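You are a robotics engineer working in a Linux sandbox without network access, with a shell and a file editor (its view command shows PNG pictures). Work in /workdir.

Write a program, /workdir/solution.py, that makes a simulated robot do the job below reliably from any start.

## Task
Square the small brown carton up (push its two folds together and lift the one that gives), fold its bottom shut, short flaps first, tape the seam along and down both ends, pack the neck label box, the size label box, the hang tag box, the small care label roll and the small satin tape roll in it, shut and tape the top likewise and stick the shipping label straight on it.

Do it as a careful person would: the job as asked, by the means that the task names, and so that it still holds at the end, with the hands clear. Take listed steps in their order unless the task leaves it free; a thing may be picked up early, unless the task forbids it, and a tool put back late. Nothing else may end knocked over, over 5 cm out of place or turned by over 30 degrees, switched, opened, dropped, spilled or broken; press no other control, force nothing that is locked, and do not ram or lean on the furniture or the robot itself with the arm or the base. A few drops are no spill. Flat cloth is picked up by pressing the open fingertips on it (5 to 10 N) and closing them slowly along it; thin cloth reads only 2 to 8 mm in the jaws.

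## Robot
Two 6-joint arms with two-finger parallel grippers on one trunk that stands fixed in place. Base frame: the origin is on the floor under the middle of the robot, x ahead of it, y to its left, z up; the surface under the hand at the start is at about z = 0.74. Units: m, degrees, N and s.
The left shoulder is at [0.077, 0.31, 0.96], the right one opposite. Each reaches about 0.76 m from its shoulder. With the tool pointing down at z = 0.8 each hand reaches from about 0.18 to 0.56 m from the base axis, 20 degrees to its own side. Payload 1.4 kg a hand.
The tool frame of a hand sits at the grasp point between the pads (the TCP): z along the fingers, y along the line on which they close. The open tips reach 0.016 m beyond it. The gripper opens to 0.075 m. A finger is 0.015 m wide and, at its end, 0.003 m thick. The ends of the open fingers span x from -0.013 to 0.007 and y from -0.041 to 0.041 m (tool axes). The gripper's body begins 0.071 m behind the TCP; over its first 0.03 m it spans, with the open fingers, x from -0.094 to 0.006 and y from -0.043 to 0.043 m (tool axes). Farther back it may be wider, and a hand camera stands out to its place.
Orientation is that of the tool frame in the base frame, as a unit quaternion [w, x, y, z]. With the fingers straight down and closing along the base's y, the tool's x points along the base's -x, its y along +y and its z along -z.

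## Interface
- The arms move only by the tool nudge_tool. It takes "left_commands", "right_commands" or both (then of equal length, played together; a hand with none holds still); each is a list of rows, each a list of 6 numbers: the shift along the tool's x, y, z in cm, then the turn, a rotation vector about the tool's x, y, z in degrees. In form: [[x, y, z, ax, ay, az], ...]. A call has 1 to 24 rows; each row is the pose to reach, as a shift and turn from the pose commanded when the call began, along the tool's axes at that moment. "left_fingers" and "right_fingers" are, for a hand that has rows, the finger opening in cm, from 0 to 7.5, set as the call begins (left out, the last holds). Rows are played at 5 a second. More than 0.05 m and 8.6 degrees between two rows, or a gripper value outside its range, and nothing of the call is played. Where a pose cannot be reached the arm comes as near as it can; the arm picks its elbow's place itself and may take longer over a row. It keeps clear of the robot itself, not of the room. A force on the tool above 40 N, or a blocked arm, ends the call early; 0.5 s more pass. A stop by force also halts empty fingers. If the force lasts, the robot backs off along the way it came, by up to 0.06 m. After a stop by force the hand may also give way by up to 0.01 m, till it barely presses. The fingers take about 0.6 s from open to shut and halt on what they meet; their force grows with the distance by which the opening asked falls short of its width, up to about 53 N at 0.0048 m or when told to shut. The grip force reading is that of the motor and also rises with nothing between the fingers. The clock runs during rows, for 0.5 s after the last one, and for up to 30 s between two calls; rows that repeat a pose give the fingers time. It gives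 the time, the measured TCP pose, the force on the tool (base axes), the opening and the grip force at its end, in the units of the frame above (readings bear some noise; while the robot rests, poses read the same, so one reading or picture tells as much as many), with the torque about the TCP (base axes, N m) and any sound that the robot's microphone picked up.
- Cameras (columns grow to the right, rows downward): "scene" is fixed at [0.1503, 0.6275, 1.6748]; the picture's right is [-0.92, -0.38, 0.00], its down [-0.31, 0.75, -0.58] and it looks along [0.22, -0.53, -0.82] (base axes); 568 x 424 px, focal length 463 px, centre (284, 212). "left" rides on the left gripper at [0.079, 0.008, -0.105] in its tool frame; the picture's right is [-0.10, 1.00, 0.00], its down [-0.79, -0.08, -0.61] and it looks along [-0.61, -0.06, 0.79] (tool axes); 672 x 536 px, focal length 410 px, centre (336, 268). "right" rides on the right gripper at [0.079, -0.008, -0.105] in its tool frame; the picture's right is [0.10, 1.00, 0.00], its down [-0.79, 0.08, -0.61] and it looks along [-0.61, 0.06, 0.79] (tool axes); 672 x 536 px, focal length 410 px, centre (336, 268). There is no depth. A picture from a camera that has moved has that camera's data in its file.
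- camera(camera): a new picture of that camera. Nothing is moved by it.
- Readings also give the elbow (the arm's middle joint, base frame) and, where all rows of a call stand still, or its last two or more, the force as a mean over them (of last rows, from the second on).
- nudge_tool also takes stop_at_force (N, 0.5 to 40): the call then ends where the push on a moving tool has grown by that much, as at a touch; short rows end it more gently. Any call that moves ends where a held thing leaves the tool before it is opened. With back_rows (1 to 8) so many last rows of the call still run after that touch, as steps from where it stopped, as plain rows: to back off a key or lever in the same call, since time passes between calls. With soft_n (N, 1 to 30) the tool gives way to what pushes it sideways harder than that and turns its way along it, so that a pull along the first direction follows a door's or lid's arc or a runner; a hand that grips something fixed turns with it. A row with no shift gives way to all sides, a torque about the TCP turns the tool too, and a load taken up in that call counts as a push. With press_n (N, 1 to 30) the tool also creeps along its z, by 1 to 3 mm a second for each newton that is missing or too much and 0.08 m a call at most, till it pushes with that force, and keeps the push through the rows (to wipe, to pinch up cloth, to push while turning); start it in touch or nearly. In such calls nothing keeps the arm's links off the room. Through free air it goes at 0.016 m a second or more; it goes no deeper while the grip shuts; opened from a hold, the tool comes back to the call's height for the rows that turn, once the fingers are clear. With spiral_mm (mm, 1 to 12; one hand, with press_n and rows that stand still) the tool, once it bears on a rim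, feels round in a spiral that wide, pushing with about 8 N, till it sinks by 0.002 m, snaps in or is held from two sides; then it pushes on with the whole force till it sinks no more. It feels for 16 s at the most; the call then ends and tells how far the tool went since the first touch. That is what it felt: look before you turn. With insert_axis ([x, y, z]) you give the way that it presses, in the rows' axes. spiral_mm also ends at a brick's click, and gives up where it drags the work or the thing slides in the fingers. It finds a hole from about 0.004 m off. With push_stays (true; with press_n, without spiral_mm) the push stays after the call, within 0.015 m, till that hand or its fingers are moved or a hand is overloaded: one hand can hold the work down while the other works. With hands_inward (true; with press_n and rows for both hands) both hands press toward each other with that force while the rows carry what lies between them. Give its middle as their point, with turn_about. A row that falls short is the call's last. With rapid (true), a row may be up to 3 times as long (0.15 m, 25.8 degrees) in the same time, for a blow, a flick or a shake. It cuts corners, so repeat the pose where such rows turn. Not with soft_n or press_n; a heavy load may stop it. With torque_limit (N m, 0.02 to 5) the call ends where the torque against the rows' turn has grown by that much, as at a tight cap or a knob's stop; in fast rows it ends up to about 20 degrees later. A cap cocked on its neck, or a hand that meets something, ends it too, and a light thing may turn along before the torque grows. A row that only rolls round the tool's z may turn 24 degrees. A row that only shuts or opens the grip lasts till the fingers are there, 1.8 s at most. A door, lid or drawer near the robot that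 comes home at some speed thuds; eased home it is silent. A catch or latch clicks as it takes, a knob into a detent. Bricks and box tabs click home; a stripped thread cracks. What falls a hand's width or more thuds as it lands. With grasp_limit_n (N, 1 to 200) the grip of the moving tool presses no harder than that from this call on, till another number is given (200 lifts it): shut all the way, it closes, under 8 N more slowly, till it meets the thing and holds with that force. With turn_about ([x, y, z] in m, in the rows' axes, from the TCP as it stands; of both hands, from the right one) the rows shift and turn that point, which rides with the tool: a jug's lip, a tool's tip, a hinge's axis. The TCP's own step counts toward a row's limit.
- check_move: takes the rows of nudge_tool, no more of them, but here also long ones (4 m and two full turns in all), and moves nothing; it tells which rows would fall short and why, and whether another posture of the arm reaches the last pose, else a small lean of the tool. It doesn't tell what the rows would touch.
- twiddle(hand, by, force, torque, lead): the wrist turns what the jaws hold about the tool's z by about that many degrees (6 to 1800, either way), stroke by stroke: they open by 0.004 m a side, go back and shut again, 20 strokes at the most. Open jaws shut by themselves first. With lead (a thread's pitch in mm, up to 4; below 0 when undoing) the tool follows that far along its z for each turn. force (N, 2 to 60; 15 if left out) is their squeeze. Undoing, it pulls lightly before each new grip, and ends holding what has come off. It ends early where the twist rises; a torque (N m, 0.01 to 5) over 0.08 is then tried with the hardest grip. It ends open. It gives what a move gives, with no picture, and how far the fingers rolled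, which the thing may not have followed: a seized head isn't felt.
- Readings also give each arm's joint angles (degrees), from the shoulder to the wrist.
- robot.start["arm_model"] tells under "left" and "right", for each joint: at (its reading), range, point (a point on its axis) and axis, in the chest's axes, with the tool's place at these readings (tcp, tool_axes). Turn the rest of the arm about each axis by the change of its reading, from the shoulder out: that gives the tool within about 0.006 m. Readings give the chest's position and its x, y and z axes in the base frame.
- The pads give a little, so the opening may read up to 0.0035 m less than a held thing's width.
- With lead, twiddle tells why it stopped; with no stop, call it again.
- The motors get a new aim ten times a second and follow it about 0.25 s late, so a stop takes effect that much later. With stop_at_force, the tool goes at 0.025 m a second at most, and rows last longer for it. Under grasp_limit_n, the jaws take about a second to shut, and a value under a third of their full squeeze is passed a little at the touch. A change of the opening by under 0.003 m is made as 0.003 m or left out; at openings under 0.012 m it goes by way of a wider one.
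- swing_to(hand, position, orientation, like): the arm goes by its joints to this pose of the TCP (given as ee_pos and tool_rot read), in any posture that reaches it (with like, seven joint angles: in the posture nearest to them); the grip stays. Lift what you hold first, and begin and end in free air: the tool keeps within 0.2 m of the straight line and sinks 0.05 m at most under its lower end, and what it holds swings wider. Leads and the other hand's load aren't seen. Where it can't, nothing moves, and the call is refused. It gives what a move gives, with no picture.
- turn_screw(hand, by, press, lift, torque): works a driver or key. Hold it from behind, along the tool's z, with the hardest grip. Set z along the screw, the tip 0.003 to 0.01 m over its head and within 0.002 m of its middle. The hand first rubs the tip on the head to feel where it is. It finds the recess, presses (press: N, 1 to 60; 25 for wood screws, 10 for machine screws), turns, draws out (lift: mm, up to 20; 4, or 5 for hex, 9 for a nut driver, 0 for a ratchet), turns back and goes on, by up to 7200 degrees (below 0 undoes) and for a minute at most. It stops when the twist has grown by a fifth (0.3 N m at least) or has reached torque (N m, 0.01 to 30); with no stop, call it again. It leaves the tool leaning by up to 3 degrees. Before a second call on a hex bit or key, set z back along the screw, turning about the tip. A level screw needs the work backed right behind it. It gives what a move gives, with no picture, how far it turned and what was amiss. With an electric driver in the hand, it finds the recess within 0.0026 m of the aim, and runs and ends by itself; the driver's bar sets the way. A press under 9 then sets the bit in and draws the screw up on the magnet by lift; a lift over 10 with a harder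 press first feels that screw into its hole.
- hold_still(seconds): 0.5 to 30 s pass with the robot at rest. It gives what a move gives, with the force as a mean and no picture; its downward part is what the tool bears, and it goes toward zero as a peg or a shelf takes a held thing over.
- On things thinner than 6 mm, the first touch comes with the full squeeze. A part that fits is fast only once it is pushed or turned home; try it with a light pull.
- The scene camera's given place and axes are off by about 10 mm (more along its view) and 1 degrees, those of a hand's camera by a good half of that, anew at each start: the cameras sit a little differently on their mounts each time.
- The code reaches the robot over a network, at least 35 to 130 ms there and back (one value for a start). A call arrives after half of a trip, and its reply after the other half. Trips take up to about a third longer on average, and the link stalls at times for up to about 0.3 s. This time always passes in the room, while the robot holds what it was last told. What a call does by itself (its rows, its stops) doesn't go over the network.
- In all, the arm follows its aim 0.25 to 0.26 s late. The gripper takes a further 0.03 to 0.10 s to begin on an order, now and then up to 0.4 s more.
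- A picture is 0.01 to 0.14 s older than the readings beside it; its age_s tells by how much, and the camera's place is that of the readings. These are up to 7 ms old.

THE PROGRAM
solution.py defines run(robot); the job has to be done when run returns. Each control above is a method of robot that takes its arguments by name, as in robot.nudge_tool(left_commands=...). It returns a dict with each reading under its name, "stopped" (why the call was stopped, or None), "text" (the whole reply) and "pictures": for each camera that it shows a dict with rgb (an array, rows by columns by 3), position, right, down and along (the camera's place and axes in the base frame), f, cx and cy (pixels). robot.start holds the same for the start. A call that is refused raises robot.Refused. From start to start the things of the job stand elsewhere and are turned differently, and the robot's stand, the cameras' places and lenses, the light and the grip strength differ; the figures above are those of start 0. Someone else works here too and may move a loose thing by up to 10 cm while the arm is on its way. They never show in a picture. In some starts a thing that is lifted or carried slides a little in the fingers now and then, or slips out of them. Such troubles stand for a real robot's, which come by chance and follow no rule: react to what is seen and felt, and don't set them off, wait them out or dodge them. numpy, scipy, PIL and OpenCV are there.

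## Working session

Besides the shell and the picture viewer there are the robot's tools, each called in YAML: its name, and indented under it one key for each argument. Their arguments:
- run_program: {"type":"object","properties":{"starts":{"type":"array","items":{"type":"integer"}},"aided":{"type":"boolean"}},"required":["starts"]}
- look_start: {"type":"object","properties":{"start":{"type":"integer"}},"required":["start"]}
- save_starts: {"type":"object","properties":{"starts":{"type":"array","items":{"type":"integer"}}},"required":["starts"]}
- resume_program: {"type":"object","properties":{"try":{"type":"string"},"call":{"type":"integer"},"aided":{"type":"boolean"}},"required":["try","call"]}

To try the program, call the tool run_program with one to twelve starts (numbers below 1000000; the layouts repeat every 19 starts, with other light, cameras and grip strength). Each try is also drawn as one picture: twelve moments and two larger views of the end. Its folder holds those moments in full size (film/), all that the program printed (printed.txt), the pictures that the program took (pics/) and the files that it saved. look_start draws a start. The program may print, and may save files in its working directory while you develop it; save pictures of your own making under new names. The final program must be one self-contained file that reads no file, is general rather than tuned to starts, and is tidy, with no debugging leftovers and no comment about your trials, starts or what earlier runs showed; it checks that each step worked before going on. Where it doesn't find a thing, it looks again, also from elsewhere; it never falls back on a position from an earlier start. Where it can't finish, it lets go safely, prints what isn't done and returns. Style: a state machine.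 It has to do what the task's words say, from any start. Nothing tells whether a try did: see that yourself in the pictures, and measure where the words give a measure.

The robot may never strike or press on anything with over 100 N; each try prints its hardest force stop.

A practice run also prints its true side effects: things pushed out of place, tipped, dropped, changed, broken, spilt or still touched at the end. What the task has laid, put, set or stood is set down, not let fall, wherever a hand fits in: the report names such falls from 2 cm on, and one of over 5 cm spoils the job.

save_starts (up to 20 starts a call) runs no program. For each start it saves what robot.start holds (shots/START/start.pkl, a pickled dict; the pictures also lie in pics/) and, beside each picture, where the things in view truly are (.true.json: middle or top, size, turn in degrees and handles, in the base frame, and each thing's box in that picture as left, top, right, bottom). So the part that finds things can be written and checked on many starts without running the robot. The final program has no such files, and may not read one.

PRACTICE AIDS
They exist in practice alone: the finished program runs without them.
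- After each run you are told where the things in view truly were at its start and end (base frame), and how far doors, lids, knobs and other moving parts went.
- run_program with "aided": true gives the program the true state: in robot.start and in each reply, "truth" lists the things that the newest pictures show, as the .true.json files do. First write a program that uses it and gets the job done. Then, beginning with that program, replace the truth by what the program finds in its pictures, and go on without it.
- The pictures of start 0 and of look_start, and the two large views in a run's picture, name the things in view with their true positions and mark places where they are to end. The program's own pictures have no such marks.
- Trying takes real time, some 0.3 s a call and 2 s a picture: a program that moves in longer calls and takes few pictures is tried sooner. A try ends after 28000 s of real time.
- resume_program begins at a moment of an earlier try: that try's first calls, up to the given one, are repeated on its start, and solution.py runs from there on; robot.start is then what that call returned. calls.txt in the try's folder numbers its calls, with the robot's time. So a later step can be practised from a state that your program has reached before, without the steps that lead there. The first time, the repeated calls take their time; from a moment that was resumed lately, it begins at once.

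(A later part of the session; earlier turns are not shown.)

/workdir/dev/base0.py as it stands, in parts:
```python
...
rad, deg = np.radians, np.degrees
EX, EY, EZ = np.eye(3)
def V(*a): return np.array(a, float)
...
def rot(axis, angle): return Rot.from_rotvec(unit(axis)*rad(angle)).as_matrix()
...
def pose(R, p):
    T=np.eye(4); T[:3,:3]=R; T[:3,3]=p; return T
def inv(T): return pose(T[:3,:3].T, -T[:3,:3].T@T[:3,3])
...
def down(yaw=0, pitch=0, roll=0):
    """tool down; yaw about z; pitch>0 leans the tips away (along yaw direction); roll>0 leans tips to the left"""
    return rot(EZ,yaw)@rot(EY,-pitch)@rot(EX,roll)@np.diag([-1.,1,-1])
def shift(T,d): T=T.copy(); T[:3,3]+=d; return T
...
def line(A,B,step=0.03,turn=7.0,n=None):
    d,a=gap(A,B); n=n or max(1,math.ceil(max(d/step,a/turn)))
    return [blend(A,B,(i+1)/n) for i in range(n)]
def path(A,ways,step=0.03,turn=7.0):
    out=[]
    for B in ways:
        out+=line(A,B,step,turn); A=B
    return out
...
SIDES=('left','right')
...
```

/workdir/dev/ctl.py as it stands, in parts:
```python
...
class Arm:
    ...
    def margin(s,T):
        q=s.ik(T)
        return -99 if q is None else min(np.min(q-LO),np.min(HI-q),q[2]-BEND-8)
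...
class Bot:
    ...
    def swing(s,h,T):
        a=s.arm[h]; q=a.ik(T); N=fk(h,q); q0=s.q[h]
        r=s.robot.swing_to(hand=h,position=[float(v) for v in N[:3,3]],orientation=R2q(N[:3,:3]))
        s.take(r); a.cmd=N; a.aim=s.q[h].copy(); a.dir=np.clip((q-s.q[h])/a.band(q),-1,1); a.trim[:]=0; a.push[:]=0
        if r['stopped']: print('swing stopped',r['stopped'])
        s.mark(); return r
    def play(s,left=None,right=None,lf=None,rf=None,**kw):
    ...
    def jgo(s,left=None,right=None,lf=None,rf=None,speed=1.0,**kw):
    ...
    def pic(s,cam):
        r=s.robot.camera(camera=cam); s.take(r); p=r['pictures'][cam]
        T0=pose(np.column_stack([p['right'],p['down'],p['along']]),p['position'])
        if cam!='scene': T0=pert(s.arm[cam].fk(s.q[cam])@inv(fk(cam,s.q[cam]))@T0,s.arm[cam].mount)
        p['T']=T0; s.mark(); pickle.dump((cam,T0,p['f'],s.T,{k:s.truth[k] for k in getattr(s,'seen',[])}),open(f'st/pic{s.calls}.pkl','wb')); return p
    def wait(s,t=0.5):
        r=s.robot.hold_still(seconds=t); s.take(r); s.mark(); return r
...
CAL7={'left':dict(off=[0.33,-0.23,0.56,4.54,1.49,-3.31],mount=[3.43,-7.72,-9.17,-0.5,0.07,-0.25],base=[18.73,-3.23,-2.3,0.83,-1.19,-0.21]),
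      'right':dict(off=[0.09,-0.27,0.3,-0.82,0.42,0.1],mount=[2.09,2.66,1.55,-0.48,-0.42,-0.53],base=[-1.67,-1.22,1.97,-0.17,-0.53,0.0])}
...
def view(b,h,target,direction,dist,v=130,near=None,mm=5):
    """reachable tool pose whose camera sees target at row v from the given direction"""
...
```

View /workdir/tmp/m.png

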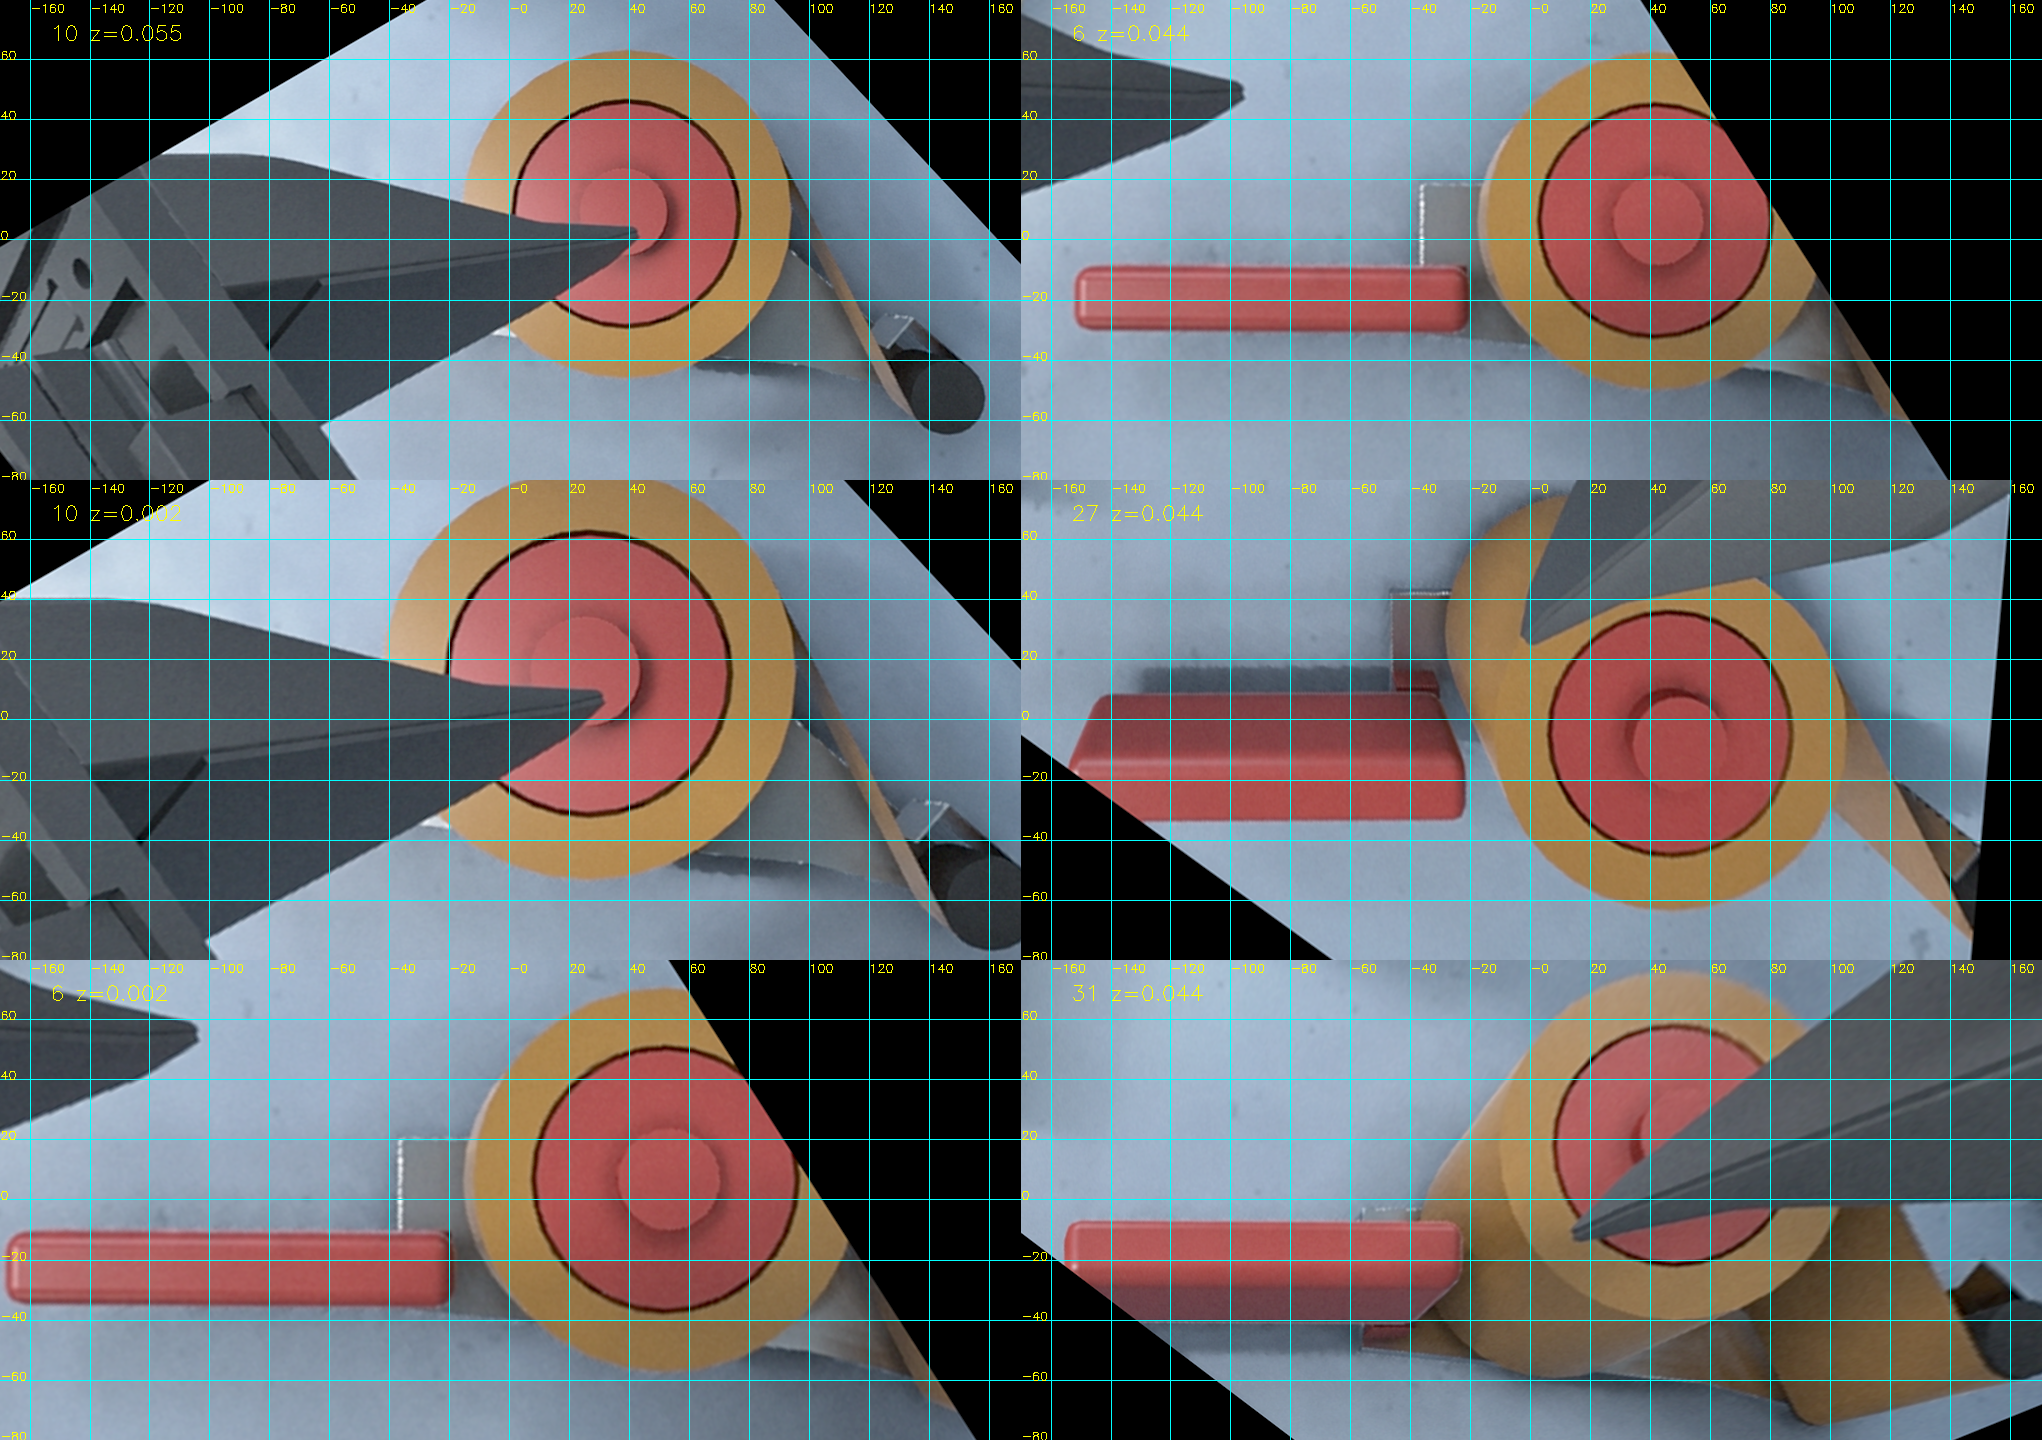

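```bash
cd /workdir
cat > tmp/reach.py <<'E'
import sys; sys.path.insert(0,'/workdir/dev')
from ctl import *
ROLLER=V(.1415,-.0505,0)
def grasp(al,x=-.05): return pose(down(0,al),V(x,-.019,-.004))
def gunpose(p,u,th):
    gx=-EZ*math.cos(rad(th))-u*math.sin(rad(th)); gy=-u*math.cos(rad(th))+EZ*math.sin(rad(th))
    R=np.column_stack([gx,gy,np.cross(gx,gy)]); return pose(R,p-R@ROLLER)
def way(c,psi,zt):
    u=rot(EZ,psi)@EX; L=.1135+.012; P=lambda a,z:V(c[0],c[1],zt+z)+u*a
    return [gunpose(P(a,z),u,th) for a,z,th in ((-L-.03,-.05,-15),(-L,-.05,-15),(-L,.012,-5),(0,.012,20),(L,.012,50),(L,-.07,60),(L+.03,-.07,30))]
if __name__=='__main__':
  for al in (0,15,30):
    print('alpha',al)
    for psi in range(90,271,15):
        res=[]
        for x in np.arange(.3,.56,.05):
            for y in np.arange(-.2,.21,.05):
                m=min(margin('right',G@grasp(al)) for zt in (.85,.92) for G in way((x,y),psi,zt))
                res.append((round(m),round(x,2),round(y,2)))
        res.sort(reverse=True); print(psi,[(int(a),float(b),float(c)) for a,b,c in res[:6]],sum(r[0]>5 for r in res))
E
python3 tmp/reach.py
```

```text
alpha 0
90 [(-57, 0.55, -0.05), (-57, 0.55, -0.1), (-57, 0.55, -0.15), (-57, 0.55, -0.2), (-57, 0.5, -0.05), (-57, 0.5, -0.1)] 0
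105 [(-57, 0.55, 0.05), (-57, 0.55, -0.0), (-57, 0.55, -0.05), (-57, 0.55, -0.1), (-57, 0.55, -0.15), (-57, 0.55, -0.2)] 0
120 [(-57, 0.55, 0.1), (-57, 0.55, 0.05), (-57, 0.55, -0.0), (-57, 0.55, -0.05), (-57, 0.55, -0.1), (-57, 0.55, -0.15)] 0
135 [(-57, 0.55, 0.2), (-57, 0.55, 0.15), (-57, 0.55, 0.1), (-57, 0.55, 0.05), (-57, 0.55, -0.0), (-57, 0.55, -0.05)] 0
150 [(-57, 0.55, -0.0), (-57, 0.55, -0.05), (-57, 0.55, -0.1), (-57, 0.5, 0.2), (-57, 0.5, 0.15), (-57, 0.5, 0.1)] 0
165 [(-57, 0.45, 0.1), (-57, 0.45, 0.05), (-57, 0.45, -0.0), (-57, 0.45, -0.05), (-57, 0.4, 0.2), (-57, 0.4, 0.15)] 0
180 [(-57, 0.4, 0.05), (-57, 0.4, -0.0), (-57, 0.35, 0.15), (-57, 0.35, 0.1), (-57, 0.35, 0.05), (-57, 0.3, 0.2)] 0
195 [(-57, 0.35, 0.05), (-57, 0.3, 0.1), (-71, 0.3, 0.05), (-78, 0.35, -0.0), (-95, 0.35, -0.05), (-99, 0.55, 0.2)] 0
210 [(-99, 0.55, 0.2), (-99, 0.55, 0.15), (-99, 0.55, 0.1), (-99, 0.55, 0.05), (-99, 0.55, -0.0), (-99, 0.55, -0.05)] 0
225 [(-99, 0.55, 0.2), (-99, 0.55, 0.15), (-99, 0.55, 0.1), (-99, 0.55, 0.05), (-99, 0.55, -0.0), (-99, 0.55, -0.05)] 0
240 [(-99, 0.55, 0.2), (-99, 0.55, 0.15), (-99, 0.55, 0.1), (-99, 0.55, 0.05), (-99, 0.55, -0.0), (-99, 0.55, -0.05)] 0
255 [(-99, 0.55, 0.2), (-99, 0.55, 0.15), (-99, 0.55, 0.1), (-99, 0.55, 0.05), (-99, 0.55, -0.0), (-99, 0.55, -0.05)] 0
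270 [(-99, 0.55, 0.2), (-99, 0.55, 0.15), (-99, 0.55, 0.1), (-99, 0.55, 0.05), (-99, 0.55, -0.0), (-99, 0.55, -0.05)] 0
alpha 15
90 [(-54, 0.35, -0.1), (-54, 0.3, -0.2), (-55, 0.3, -0.1), (-56, 0.55, -0.1), (-57, 0.5, -0.1), (-58, 0.55, -0.15)] 0
105 [(-52, 0.3, -0.0), (-55, 0.3, -0.2), (-56, 0.45, -0.0), (-57, 0.5, -0.0), (-57, 0.45, 0.05), (-57, 0.3, -0.05)] 0
120 [(-52, 0.4, -0.2), (-52, 0.35, -0.2), (-55, 0.45, -0.2), (-55, 0.35, -0.15), (-56, 0.35, 0.1), (-57, 0.5, -0.2)] 0
135 [(-38, 0.4, -0.2), (-42, 0.45, -0.2), (-45, 0.5, -0.2), (-45, 0.35, -0.2), (-46, 0.35, -0.15), (-47, 0.55, -0.2)] 0
150 [(-41, 0.35, -0.1), (-41, 0.35, -0.15), (-42, 0.4, -0.1), (-43, 0.45, -0.1), (-44, 0.5, -0.1), (-44, 0.45, -0.15)] 0
165 [(-38, 0.35, -0.2), (-39, 0.3, -0.05), (-39, 0.3, -0.2), (-40, 0.35, -0.05), (-41, 0.4, -0.05), (-44, 0.4, -0.0)] 0
180 [(-37, 0.35, 0.05), (-40, 0.3, 0.05), (-44, 0.35, 0.1), (-47, 0.3, 0.1), (-51, 0.3, -0.15), (-53, 0.3, 0.15)] 0
195 [(-99, 0.55, 0.2), (-99, 0.55, 0.15), (-99, 0.55, 0.1), (-99, 0.55, 0.05), (-99, 0.55, -0.0), (-99, 0.55, -0.05)] 0
210 [(-99, 0.55, 0.2), (-99, 0.55, 0.15), (-99, 0.55, 0.1), (-99, 0.55, 0.05), (-99, 0.55, -0.0), (-99, 0.55, -0.05)] 0
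225 [(-99, 0.55, 0.2), (-99, 0.55, 0.15), (-99, 0.55, 0.1), (-99, 0.55, 0.05), (-99, 0.55, -0.0), (-99, 0.55, -0.05)] 0
240 [(-99, 0.55, 0.2), (-99, 0.55, 0.15), (-99, 0.55, 0.1), (-99, 0.55, 0.05), (-99, 0.55, -0.0), (-99, 0.55, -0.05)] 0
255 [(-99, 0.55, 0.2), (-99, 0.55, 0.15), (-99, 0.55, 0.1), (-99, 0.55, 0.05), (-99, 0.55, -0.0), (-99, 0.55, -0.05)] 0
270 [(-99, 0.55, 0.2), (-99, 0.55, 0.15), (-99, 0.55, 0.1), (-99, 0.55, 0.05), (-99, 0.55, -0.0), (-99, 0.55, -0.05)] 0
alpha 30
90 [(-39, 0.3, -0.2), (-49, 0.35, -0.2), (-56, 0.4, -0.2), (-56, 0.3, -0.15), (-60, 0.45, -0.2), (-60, 0.35, -0.15)] 0
105 [(-43, 0.3, -0.15), (-52, 0.3, -0.2), (-54, 0.4, -0.2), (-55, 0.55, -0.2), (-55, 0.3, -0.1), (-56, 0.35, -0.15)] 0
120 [(-43, 0.55, -0.2), (-47, 0.55, -0.15), (-48, 0.5, -0.2), (-48, 0.35, -0.2), (-50, 0.3, -0.2), (-51, 0.5, -0.15)] 0
135 [(-31, 0.3, -0.2), (-40, 0.5, -0.15), (-42, 0.45, -0.2), (-42, 0.3, -0.15), (-43, 0.5, -0.1), (-44, 0.55, -0.05)] 0
150 [(-28, 0.3, -0.2), (-37, 0.45, -0.1), (-39, 0.45, -0.05), (-41, 0.45, -0.0), (-41, 0.4, -0.15), (-42, 0.45, 0.05)] 0
165 [(-33, 0.3, -0.2), (-40, 0.35, -0.1), (-41, 0.35, -0.05), (-42, 0.35, 0.1), (-42, 0.35, 0.05), (-42, 0.35, -0.0)] 0
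180 [(-36, 0.3, 0.05), (-37, 0.3, -0.0), (-38, 0.3, -0.05), (-99, 0.55, 0.2), (-99, 0.55, 0.15), (-99, 0.55, 0.1)] 0
195 [(-99, 0.55, 0.2), (-99, 0.55, 0.15), (-99, 0.55, 0.1), (-99, 0.55, 0.05), (-99, 0.55, -0.0), (-99, 0.55, -0.05)] 0
210 [(-99, 0.55, 0.2), (-99, 0.55, 0.15), (-99, 0.55, 0.1), (-99, 0.55, 0.05), (-99, 0.55, -0.0), (-99, 0.55, -0.05)] 0
225 [(-99, 0.55, 0.2), (-99, 0.55, 0.15), (-99, 0.55, 0.1), (-99, 0.55, 0.05), (-99, 0.55, -0.0), (-99, 0.55, -0.05)] 0
240 [(-99, 0.55, 0.2), (-99, 0.55, 0.15), (-99, 0.55, 0.1), (-99, 0.55, 0.05), (-99, 0.55, -0.0), (-99, 0.55, -0.05)] 0
255 [(-99, 0.55, 0.2), (-99, 0.55, 0.15), (-99, 0.55, 0.1), (-99, 0.55, 0.05), (-99, 0.55, -0.0), (-99, 0.55, -0.05)] 0
270 [(-99, 0.55, 0.2), (-99, 0.55, 0.15), (-99, 0.55, 0.1), (-99, 0.55, 0.05), (-99, 0.55, -0.0), (-99, 0.55, -0.05)] 0
```

```bash
cd /workdir; cat > tmp/reach2.py <<'E'
import sys; sys.path.insert(0,'/workdir/tmp')
from reach import *
def grasp(al,flip,x=-.05): return pose(down(0,al)@rot(EZ,180*flip),V(x,-.019,-.004))
for flip in (0,1):
  for al in (-45,-30,-15,0,15,30,45,60,75,90):
    if flip==0 and al in (0,15,30): continue
    res=[]
    g=grasp(al,flip)
    for psi in range(0,360,20):
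        for x in np.arange(.3,.61,.075):
            for y in np.arange(-.3,.21,.1):
                m=99
                for zt in (.92,.85):
                    for G in way((x,y),psi,zt):
                        m=min(m,margin('right',G@g))
                        if m<-30: break
                    if m<-30: m=-99; break
                res.append((round(m),psi,round(x,2),round(y,2)))
    res.sort(reverse=True); print(flip,al,[(int(a),p,float(b),float(c)) for a,p,b,c in res[:6]],sum(r[0]>5 for r in res))
E
python3 tmp/reach2.py
```

```text
0 -45 [(-99, 340, 0.6, 0.2), (-99, 340, 0.6, 0.1), (-99, 340, 0.6, 0.0), (-99, 340, 0.6, -0.1), (-99, 340, 0.6, -0.2), (-99, 340, 0.6, -0.3)] 0
0 -30 [(-99, 340, 0.6, 0.2), (-99, 340, 0.6, 0.1), (-99, 340, 0.6, 0.0), (-99, 340, 0.6, -0.1), (-99, 340, 0.6, -0.2), (-99, 340, 0.6, -0.3)] 0
0 -15 [(-99, 340, 0.6, 0.2), (-99, 340, 0.6, 0.1), (-99, 340, 0.6, 0.0), (-99, 340, 0.6, -0.1), (-99, 340, 0.6, -0.2), (-99, 340, 0.6, -0.3)] 0
0 45 [(-20, 120, 0.3, -0.3), (-24, 160, 0.3, -0.2), (-26, 140, 0.3, -0.2), (-30, 140, 0.3, -0.3), (-30, 80, 0.3, -0.3), (-99, 340, 0.6, 0.2)] 0
0 60 [(-99, 340, 0.6, 0.2), (-99, 340, 0.6, 0.1), (-99, 340, 0.6, 0.0), (-99, 340, 0.6, -0.1), (-99, 340, 0.6, -0.2), (-99, 340, 0.6, -0.3)] 0
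0 75 [(-99, 340, 0.6, 0.2), (-99, 340, 0.6, 0.1), (-99, 340, 0.6, 0.0), (-99, 340, 0.6, -0.1), (-99, 340, 0.6, -0.2), (-99, 340, 0.6, -0.3)] 0
0 90 [(-99, 340, 0.6, 0.2), (-99, 340, 0.6, 0.1), (-99, 340, 0.6, 0.0), (-99, 340, 0.6, -0.1), (-99, 340, 0.6, -0.2), (-99, 340, 0.6, -0.3)] 0
1 -45 [(-12, 140, 0.45, 0.2), (-15, 120, 0.6, 0.0), (-21, 140, 0.52, 0.1), (-25, 120, 0.52, 0.1), (-27, 140, 0.45, 0.1), (-27, 140, 0.38, 0.2)] 0
1 -30 [(13, 140, 0.52, 0.2), (4, 120, 0.6, 0.1), (0, 140, 0.45, 0.2), (-1, 120, 0.6, 0.0), (-7, 140, 0.52, 0.1), (-10, 120, 0.52, 0.1)] 1
1 -15 [(26, 140, 0.52, 0.2), (20, 140, 0.45, 0.2), (19, 120, 0.6, 0.0), (12, 140, 0.52, 0.1), (11, 120, 0.52, 0.1), (9, 140, 0.38, 0.2)] 13
1 0 [(41, 120, 0.6, 0.0), (34, 120, 0.52, 0.0), (31, 100, 0.6, -0.2), (30, 140, 0.38, 0.2), (29, 140, 0.52, 0.1), (29, 100, 0.6, -0.1)] 47
1 15 [(39, 160, 0.3, 0.2), (39, 140, 0.45, 0.1), (38, 100, 0.6, -0.3), (36, 120, 0.52, -0.1), (34, 100, 0.6, -0.2), (34, 100, 0.52, -0.3)] 52
1 30 [(25, 160, 0.3, 0.1), (24, 120, 0.52, -0.1), (24, 100, 0.52, -0.3), (21, 120, 0.45, -0.2), (20, 160, 0.3, 0.0), (20, 140, 0.38, 0.0)] 22
1 45 [(12, 100, 0.45, -0.3), (4, 120, 0.38, -0.2), (3, 140, 0.38, 0.0), (-3, 100, 0.38, -0.3), (-4, 140, 0.3, -0.1), (-7, 140, 0.3, -0.2)] 1
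1 60 [(-99, 340, 0.6, 0.2), (-99, 340, 0.6, 0.1), (-99, 340, 0.6, 0.0), (-99, 340, 0.6, -0.1), (-99, 340, 0.6, -0.2), (-99, 340, 0.6, -0.3)] 0
1 75 [(-99, 340, 0.6, 0.2), (-99, 340, 0.6, 0.1), (-99, 340, 0.6, 0.0), (-99, 340, 0.6, -0.1), (-99, 340, 0.6, -0.2), (-99, 340, 0.6, -0.3)] 0
1 90 [(-99, 340, 0.6, 0.2), (-99, 340, 0.6, 0.1), (-99, 340, 0.6, 0.0), (-99, 340, 0.6, -0.1), (-99, 340, 0.6, -0.2), (-99, 340, 0.6, -0.3)] 0
```

```bash
cd /workdir; python3 - <<'E'
import json,glob
seen={}
for f in glob.glob('shots/7/pics/*.true.json'):
    d=json.load(open(f))
    for t in (d if isinstance(d,list) else d.get('things',d)):
        seen[t['name']]=t
for k,t in seen.items(): print(k,{a:b for a,b in t.items() if a not in('name','box')})
E
ls runs/010_start7 runs/010_start7/film; cat runs/010_start7/calls.txt | tail -5 | cut -c1-200
```

```text
small brown carton {'centre': [0.335, -0.004, 0.742], 'size': [0.22, 0.101, 0.004], 'yaw': -87.0, 'tilt': 0, 'foot_top_z': [0.74, 0.743]}
neck label box {'centre': [0.322, 0.181, 0.757], 'size': [0.09, 0.05, 0.034], 'yaw': -19.0, 'tilt': 0, 'foot_top_z': [0.74, 0.774]}
small brown carton inside {'top': [0.29, -0.006, 0.818], 'size': [0.208, 0.138], 'yaw': -87.0}
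size label box {'centre': [0.365, 0.431, 0.755], 'size': [0.075, 0.045, 0.03], 'yaw': -167.0, 'tilt': 0, 'foot_top_z': [0.74, 0.77]}
hang tag box {'centre': [0.584, 0.002, 0.758], 'size': [0.095, 0.052, 0.036], 'yaw': -90.0, 'tilt': 0, 'foot_top_z': [0.74, 0.776]}
small care label roll {'centre': [0.416, 0.265, 0.756], 'size': [0.055, 0.056, 0.032], 'yaw': -94.0, 'tilt': 0, 'foot_top_z': [0.74, 0.772]}
small satin tape roll {'centre': [0.654, 0.303, 0.756], 'size': [0.055, 0.056, 0.032], 'yaw': -13.0, 'tilt': 0, 'foot_top_z': [0.74, 0.772]}
shipping label {'centre': [0.667, -0.318, 0.815], 'size': [0.064, 0.1, 0.0], 'yaw': -88.0, 'tilt': 0, 'foot_top_z': [0.814, 0.816]}
small brown carton front bottom flap {'centre': [0.246, -0.008, 0.742], 'handles': [[0.214, 0.026, 0.742]], 'moves': 'turns', 'axis': [-0.05, 1.0, 0.0], 'pivot': [0.284, -0.006, 0.742], 'now': 0.0, 'shut_open': [90.0, 0.0]}
small brown carton left bottom flap {'centre': [0.248, 0.027, 0.748], 'handles': [[0.22, 0.001, 0.749]], 'moves': 'turns', 'axis': [0.05, -1.0, 0.03], 'pivot': [0.286, 0.029, 0.748], 'now': 0.0, 'shut_open': [90.0, 0.0]}
small brown carton left wall {'centre': [0.333, 0.032, 0.748], 'moves': 'turns', 'axis': [-1.0, -0.05, 0.0], 'pivot': [0.337, -0.043, 0.749], 'now': 2.0, 'shut_open': [90.0, 0.0]}
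small brown carton back bottom flap {'centre': [0.254, -0.158, 0.751], 'handles': [[0.226, -0.195, 0.751]], 'moves': 'turns', 'axis': [0.05, -1.0, 0.0], 'pivot': [0.292, -0.156, 0.751], 'now': 0.0, 'shut_open': [90.0, 0.0]}
small brown carton back wall {'centre': [0.343, -0.153, 0.751], 'moves': 'turns', 'axis': [-1.0, -0.05, 0.0], 'pivot': [0.349, -0.263, 0.749], 'now': 178.0, 'shut_open': [90.0, 0.0]}
small brown carton left top flap {'centre': [0.418, 0.036, 0.748], 'handles': [[0.447, 0.038, 0.748]], 'moves': 'turns', 'axis': [-0.05, 1.0, -0.03], 'pivot': [0.379, 0.034, 0.748], 'now': 0.0, 'shut_open': [90.0, 0.0]}
small brown carton front top flap {'centre': [0.423, 0.001, 0.742], 'handles': [[0.453, 0.003, 0.742]], 'moves': 'turns', 'axis': [0.05, -1.0, 0.0], 'pivot': [0.385, -0.001, 0.742], 'now': 0.0, 'shut_open': [90.0, 0.0]}
small brown carton back top flap {'centre': [0.431, -0.148, 0.751], 'handles': [[0.461, -0.147, 0.751]], 'moves': 'turns', 'axis': [-0.05, 1.0, 0.0], 'pivot': [0.393, -0.151, 0.751], 'now': 0.0, 'shut_open': [90.0, 0.0]}
runs/010_start7:
calls.txt
film
film.png
pics
printed.txt
solution.py
st

runs/010_start7/film:
00_0s.png
01_5s.png
02_11s.png
03_17s.png
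04_22s.png
05_28s.png
06_33s.png
07_39s.png
08_42s.png
09_48s.png
10_51s.png
11_51s.png
29 42.3 s camera
30 45.1 s nudge_tool
31 47.7 s nudge_tool
32 51.3 s hold_still
33 51.3 s camera
```

```bash
cd /workdir; cat > tmp/lay.py <<'E'
import sys; sys.path.insert(0,'/workdir/dev')
from ctl import *
import json,glob,cv2
def things(k):
    seen={}
    for f in glob.glob(f'/workdir/shots/{k}/pics/*.true.json'):
        d=json.load(open(f))
        for t in (d if isinstance(d,list) else d.get('things',d)): seen[t['name']]=t
    return seen
if __name__=='__main__':
  tiles=[]
  S=330
  for k in range(19):
    st=pickle.load(open(f'shots/{k}/start.pkl','rb')); p=st['pictures']['scene']
    X,Y=np.meshgrid(np.arange(.95,-.05,-1/S),np.arange(.62,-.75,-1/S),indexing='ij')
    P=np.stack([X,Y,X*0+.745],-1)-np.array(p['position']); z=P@np.array(p['along'])
    im=cv2.remap(np.ascontiguousarray(p['rgb'][...,::-1]),(p['cx']+p['f']*(P@np.array(p['right']))/z).astype('f4'),(p['cy']+p['f']*(P@np.array(p['down']))/z).astype('f4'),cv2.INTER_LINEAR)
    px=lambda x,y:(int((.62-y)*S),int((.95-x)*S))
    for n,t in things(k).items():
        if 'size' in t and 'centre' in t:
            sx,sy=t['size'][:2]; a=(-sx/2,sx/2); b=(-sy/2,sy/2)
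            if n=='small brown carton': a=(-.11,.26); b=(-.127,.127)
            R=rot(EZ,t['yaw']); pts=[px(*(V(*t['centre'])+R@V(u,v,0))[:2]) for u,v in ((a[0],b[0]),(a[1],b[0]),(a[1],b[1]),(a[0],b[1]))]
            cv2.polylines(im,[np.array(pts)],True,(0,255,255),1)
    for y in (.3,-.3):
        cv2.circle(im,px(.06,y),4,(0,0,255),-1); cv2.circle(im,px(.06,y),int(.5*S),(0,0,255),1)
    cv2.putText(im,str(k),(5,25),0,.9,(0,255,0),2); tiles.append(im)
  tiles.append(tiles[0]*0)
  cv2.imwrite('tmp/m.png',np.vstack([np.hstack(tiles[i:i+4]) for i in range(0,20,4)]))
E
python3 tmp/lay.py
```

```text
(no output)
```

View /workdir/tmp/m.png

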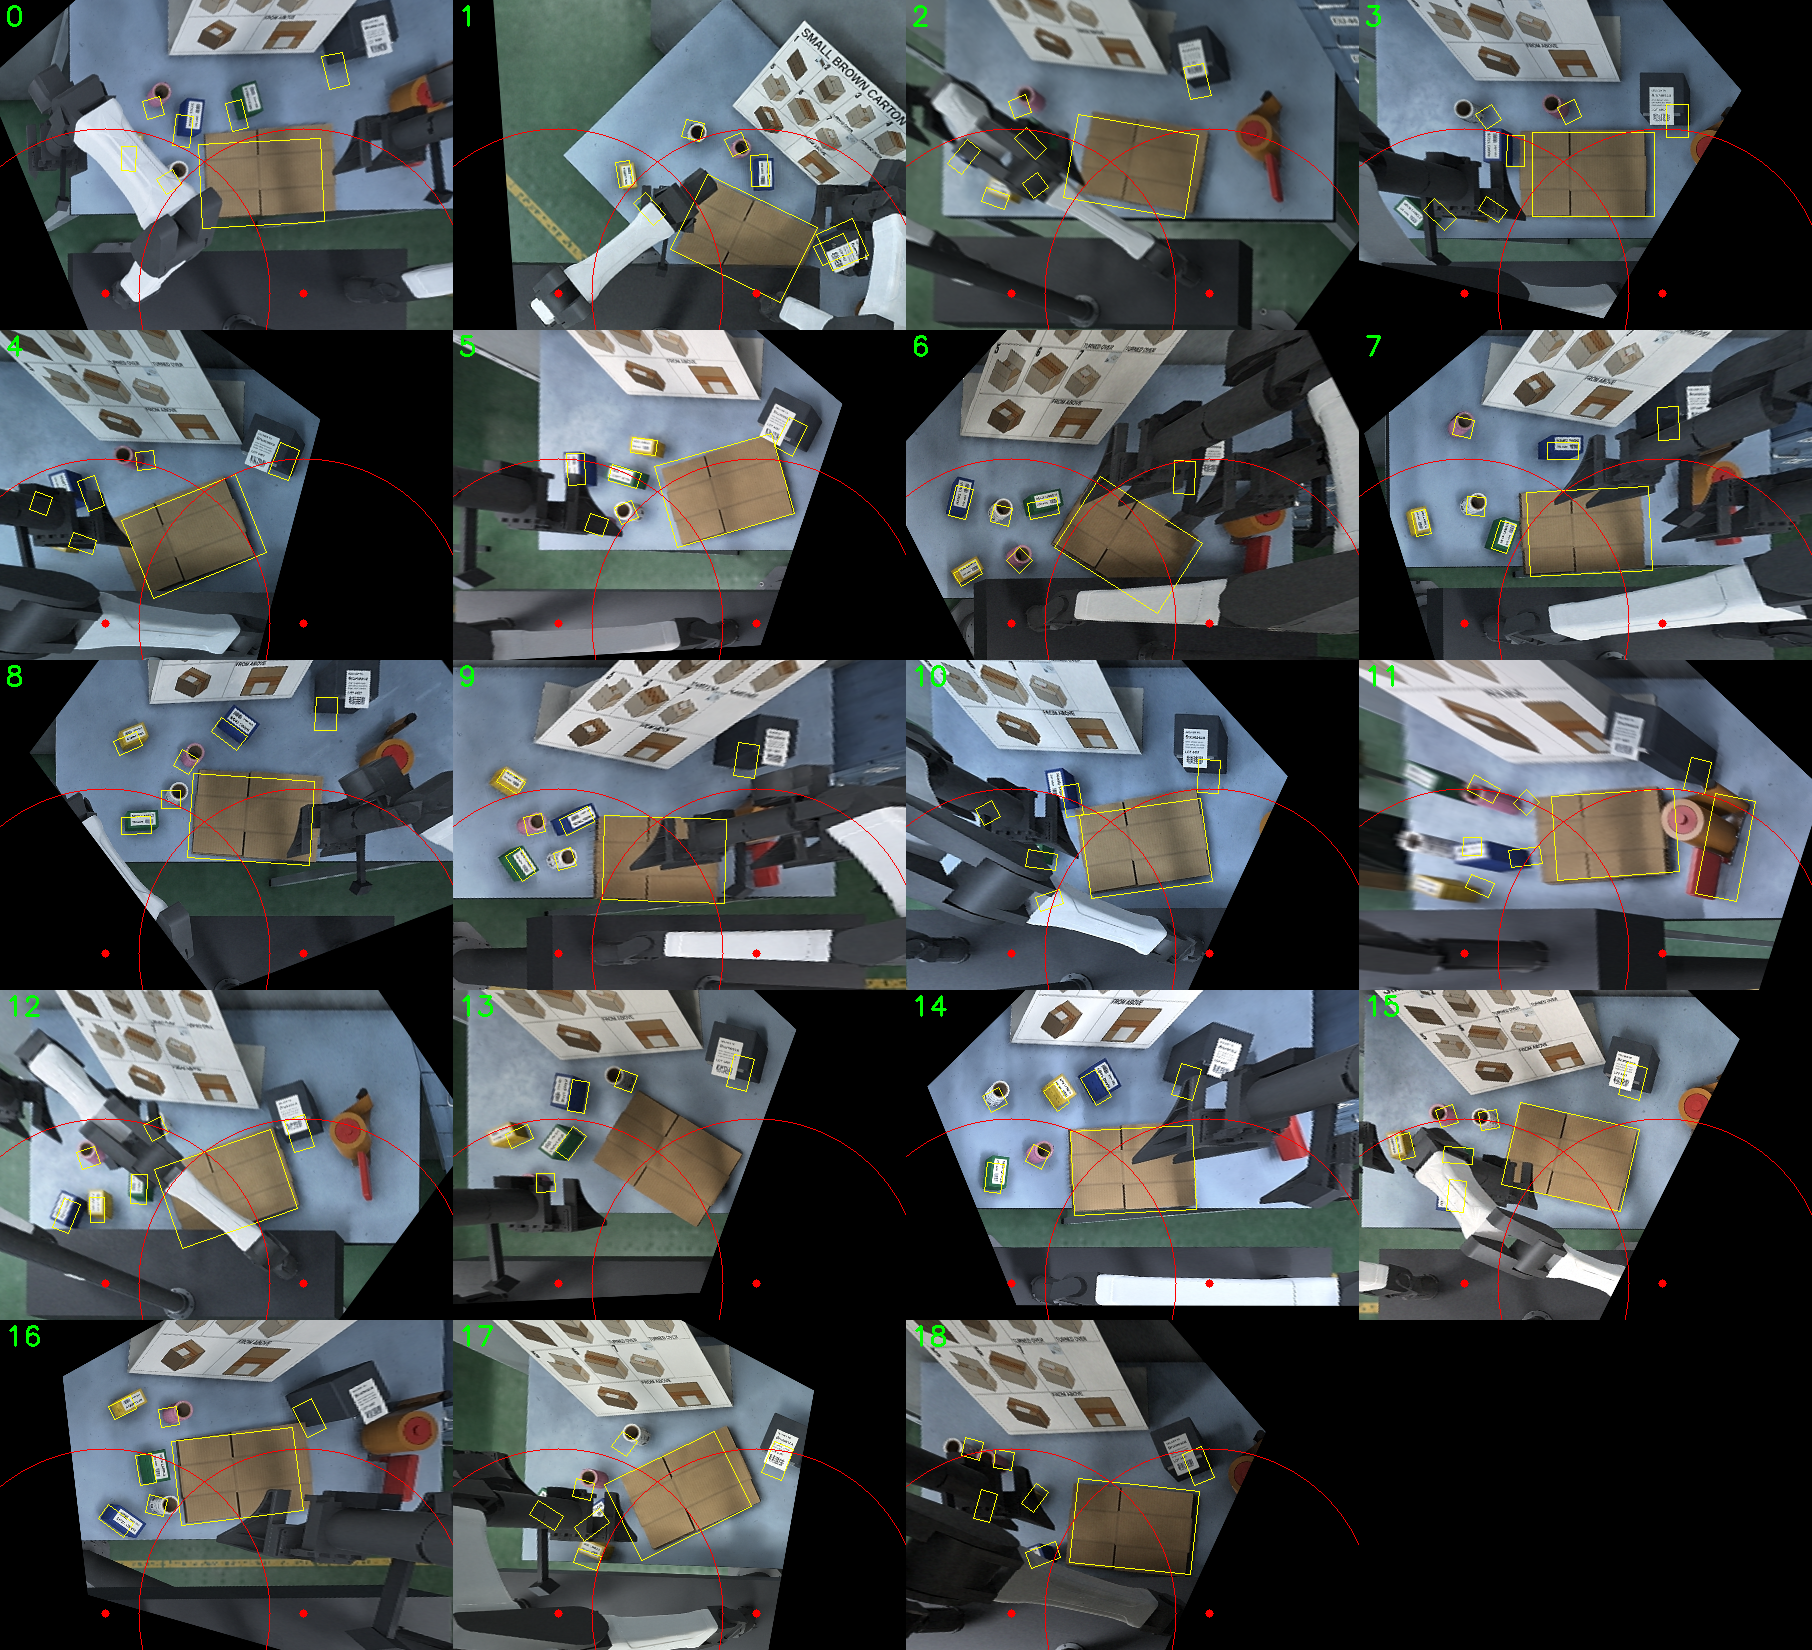

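```bash
cd /workdir
cat > solution.py <<'E'
import sys; sys.path.insert(0,'/workdir/dev')
from ctl import *
def run(robot):
    b=Bot(robot,CAL7)
    for h in SIDES: b.swing(h,shift(b.T[h],V(0,0,.005)))
    T=pose(down(0,90),V(.52,-.2,1.05)); b.jgo(right=T); c=(T@V(-.02,0,-.09,1))[:3]
    L=view(b,'left',c,V(0,-1,0),.42,v=150)
    if L is None: L=view(b,'left',c,V(0.3,-1,-.2),.42,v=150)
    b.jgo(left=L); b.wait(); b.pic('left')
    b.jgo(right=T@pose(rot(EZ,90),V(0,0,0))); b.wait(); b.pic('left')
    b.jgo(right=T@pose(rot(EZ,-90),V(0,0,0))); b.wait(); b.pic('left')
    b.play(rf=0); b.wait(); b.pic('left'); b.pic('right')
E
```

```text
(no output)
```

run_program:
  starts: [7]
  aided: true

```text
start 7: the program ran to its end; ended at 25 s after 17 calls; force stops 0; side effects: none; picture: runs/012_start7/film.png
truly, at the start (base frame, m): small brown carton middle [0.335, -0.004, 0.742], turned -87.0 degrees; neck label box middle [0.322, 0.181, 0.757], turned -19.0 degrees; small brown carton inside top [0.29, -0.006, 0.818], turned -87.0 degrees; size label box middle [0.365, 0.431, 0.755], turned -167.0 degrees; hang tag box middle [0.584, 0.002, 0.758], turned -90.0 degrees; small care label roll middle [0.416, 0.265, 0.756], turned -94.0 degrees; small satin tape roll middle [0.654, 0.303, 0.756], turned -13.0 degrees; shipping label middle [0.667, -0.318, 0.815], turned -88.0 degrees; small brown carton front bottom flap middle [0.246, -0.008, 0.742], turned to 0.0 degrees (shut 90.0, open 0.0); small brown carton left bottom flap middle [0.248, 0.027, 0.748], turned to 0.0 degrees (shut 90.0, open 0.0); small brown carton left wall middle [0.333, 0.032, 0.748], turned to 2.0 degrees (shut 90.0, open 0.0); small brown carton back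 bottom flap middle [0.254, -0.158, 0.751], turned to 0.0 degrees (shut 90.0, open 0.0); small brown carton back wall middle [0.343, -0.153, 0.751], turned to 178.0 degrees (shut 90.0, open 0.0); small brown carton left top flap middle [0.418, 0.036, 0.748], turned to 0.0 degrees (shut 90.0, open 0.0); small brown carton front top flap middle [0.423, 0.001, 0.742], turned to 0.0 degrees (shut 90.0, open 0.0); small brown carton back top flap middle [0.431, -0.148, 0.751], turned to 0.0 degrees (shut 90.0, open 0.0)
truly, at the end (base frame, m): small brown carton middle [0.335, -0.004, 0.742], turned -87.0 degrees; neck label box middle [0.322, 0.181, 0.757], turned -19.0 degrees; small brown carton inside top [0.29, -0.006, 0.818], turned -87.0 degrees; size label box middle [0.365, 0.431, 0.755], turned -167.0 degrees; hang tag box middle [0.584, 0.002, 0.758], turned -90.0 degrees; small care label roll middle [0.416, 0.265, 0.756], turned -94.0 degrees; small satin tape roll middle [0.654, 0.303, 0.756], turned -13.0 degrees; shipping label middle [0.667, -0.318, 0.815], turned -88.0 degrees; small brown carton back top flap middle [0.431, -0.148, 0.751], turned to 0.0 degrees (shut 90.0, open 0.0); label feeder middle [0.7, -0.316, 0.777], turned -88.0 degrees; small brown carton back wall middle [0.343, -0.153, 0.751], turned to 178.0 degrees (shut 90.0, open 0.0); small brown carton left top flap middle [0.418, 0.036, 0.748], turned to 0.0 degrees (shut 90.0, open 0.0); small brown carton front top flap middle [0.423, 0.001, 0.742], turned to 0.0 degrees (shut 90.0, open 0.0); small brown carton left wall middle [0.333, 0.032, 0.748], turned to 2.0 degrees (shut 90.0, open 0.0); red tape gun middle [0.435, -0.449, 0.769], turned 11.0 degrees; leaflet middle [0.785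, 0.004, 0.873], turned -100.0 degrees
truly, parts that move: small brown carton front bottom flap turns from 90 (shut) to 0 (open) degrees: 0 at the start, 0 to 0 on the way, 0 at the end; small brown carton left bottom flap turns from 90 (shut) to 0 (open) degrees: 0 at the start, 0 to 0 on the way, 0 at the end; small brown carton left wall turns from 90 (shut) to 0 (open) degrees: 2 at the start, 2 to 2 on the way, 2 at the end; small brown carton back bottom flap turns from 90 (shut) to 0 (open) degrees: 0 at the start, 0 to 0 on the way, 0 at the end; small brown carton back wall turns from 90 (shut) to 0 (open) degrees: 178 at the start, 178 to 178 on the way, 178 at the end; small brown carton left top flap turns from 90 (shut) to 0 (open) degrees: 0 at the start, 0 to 0 on the way, 0 at the end; small brown carton front top flap turns from 90 (shut) to 0 (open) degrees: 0 at the start, 0 to 0 on the way, 0 at the end; small brown carton back top flap turns from 90 (shut) to 0 (open) degrees: 0 at the start, 0 to 0 on the way, 0 at the end
```

```bash
cd /workdir; cat > tmp/hand.py <<'E'
import sys; sys.path.insert(0,'/workdir/dev')
from ctl import *
import glob,cv2
fs=sorted(glob.glob('runs/012_start7/pics/0*_left.png'))[1:]
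ks=sorted(int(f.split('pic')[-1][:-4]) for f in glob.glob('runs/012_start7/st/pic*.pkl'))
out=[]
for f,k,(ax,off) in zip(fs,ks,((0,0.),(1,-.044),(1,0),(1,0))):
    cam,T,fo,Ts,_=pickle.load(open(f'runs/012_start7/st/pic{k}.pkl','rb')); M=inv(T)@Ts['right']; s=2500
    print(inv(M)[:3,3])
    Z,U=np.meshgrid(np.arange(-.26,.04,1/s),np.arange(.15,-.13,-1/s))
    P=np.stack([U,U*0+off,Z,U*0+1] if ax==0 else [U*0+off,U,Z,U*0+1],-1)@M.T
    o=cv2.remap(cv2.imread(f),(336+fo*P[...,0]/P[...,2]).astype('f4'),(268+fo*P[...,1]/P[...,2]).astype('f4'),cv2.INTER_CUBIC); o=(255*(o/255)**.55).astype('u1')
    for z in np.arange(-.24,.04,.04): cv2.line(o,(int((z+.26)*s),0),(int((z+.26)*s),999),(255,255,0),1); cv2.putText(o,f'{z*1000:.0f}',(int((z+.26)*s),12),0,.45,(0,0,255))
    for u in np.arange(-.12,.15,.04): cv2.line(o,(0,int((.15-u)*s)),(999,int((.15-u)*s)),(255,255,0),1); cv2.putText(o,f'{u*1000:.0f}',(0,int((.15-u)*s)),0,.45,(0,0,255))
    out.append(o)
cv2.imwrite('tmp/m.png',np.vstack([np.hstack(out[:2]),np.hstack(out[2:4])]))
E
python3 tmp/hand.py
```

```text
[-0.0137  0.431  -0.0841]
[ 0.4297  0.0118 -0.0821]
[-0.4298 -0.0161 -0.0816]
[-0.4292 -0.0183 -0.0826]
```

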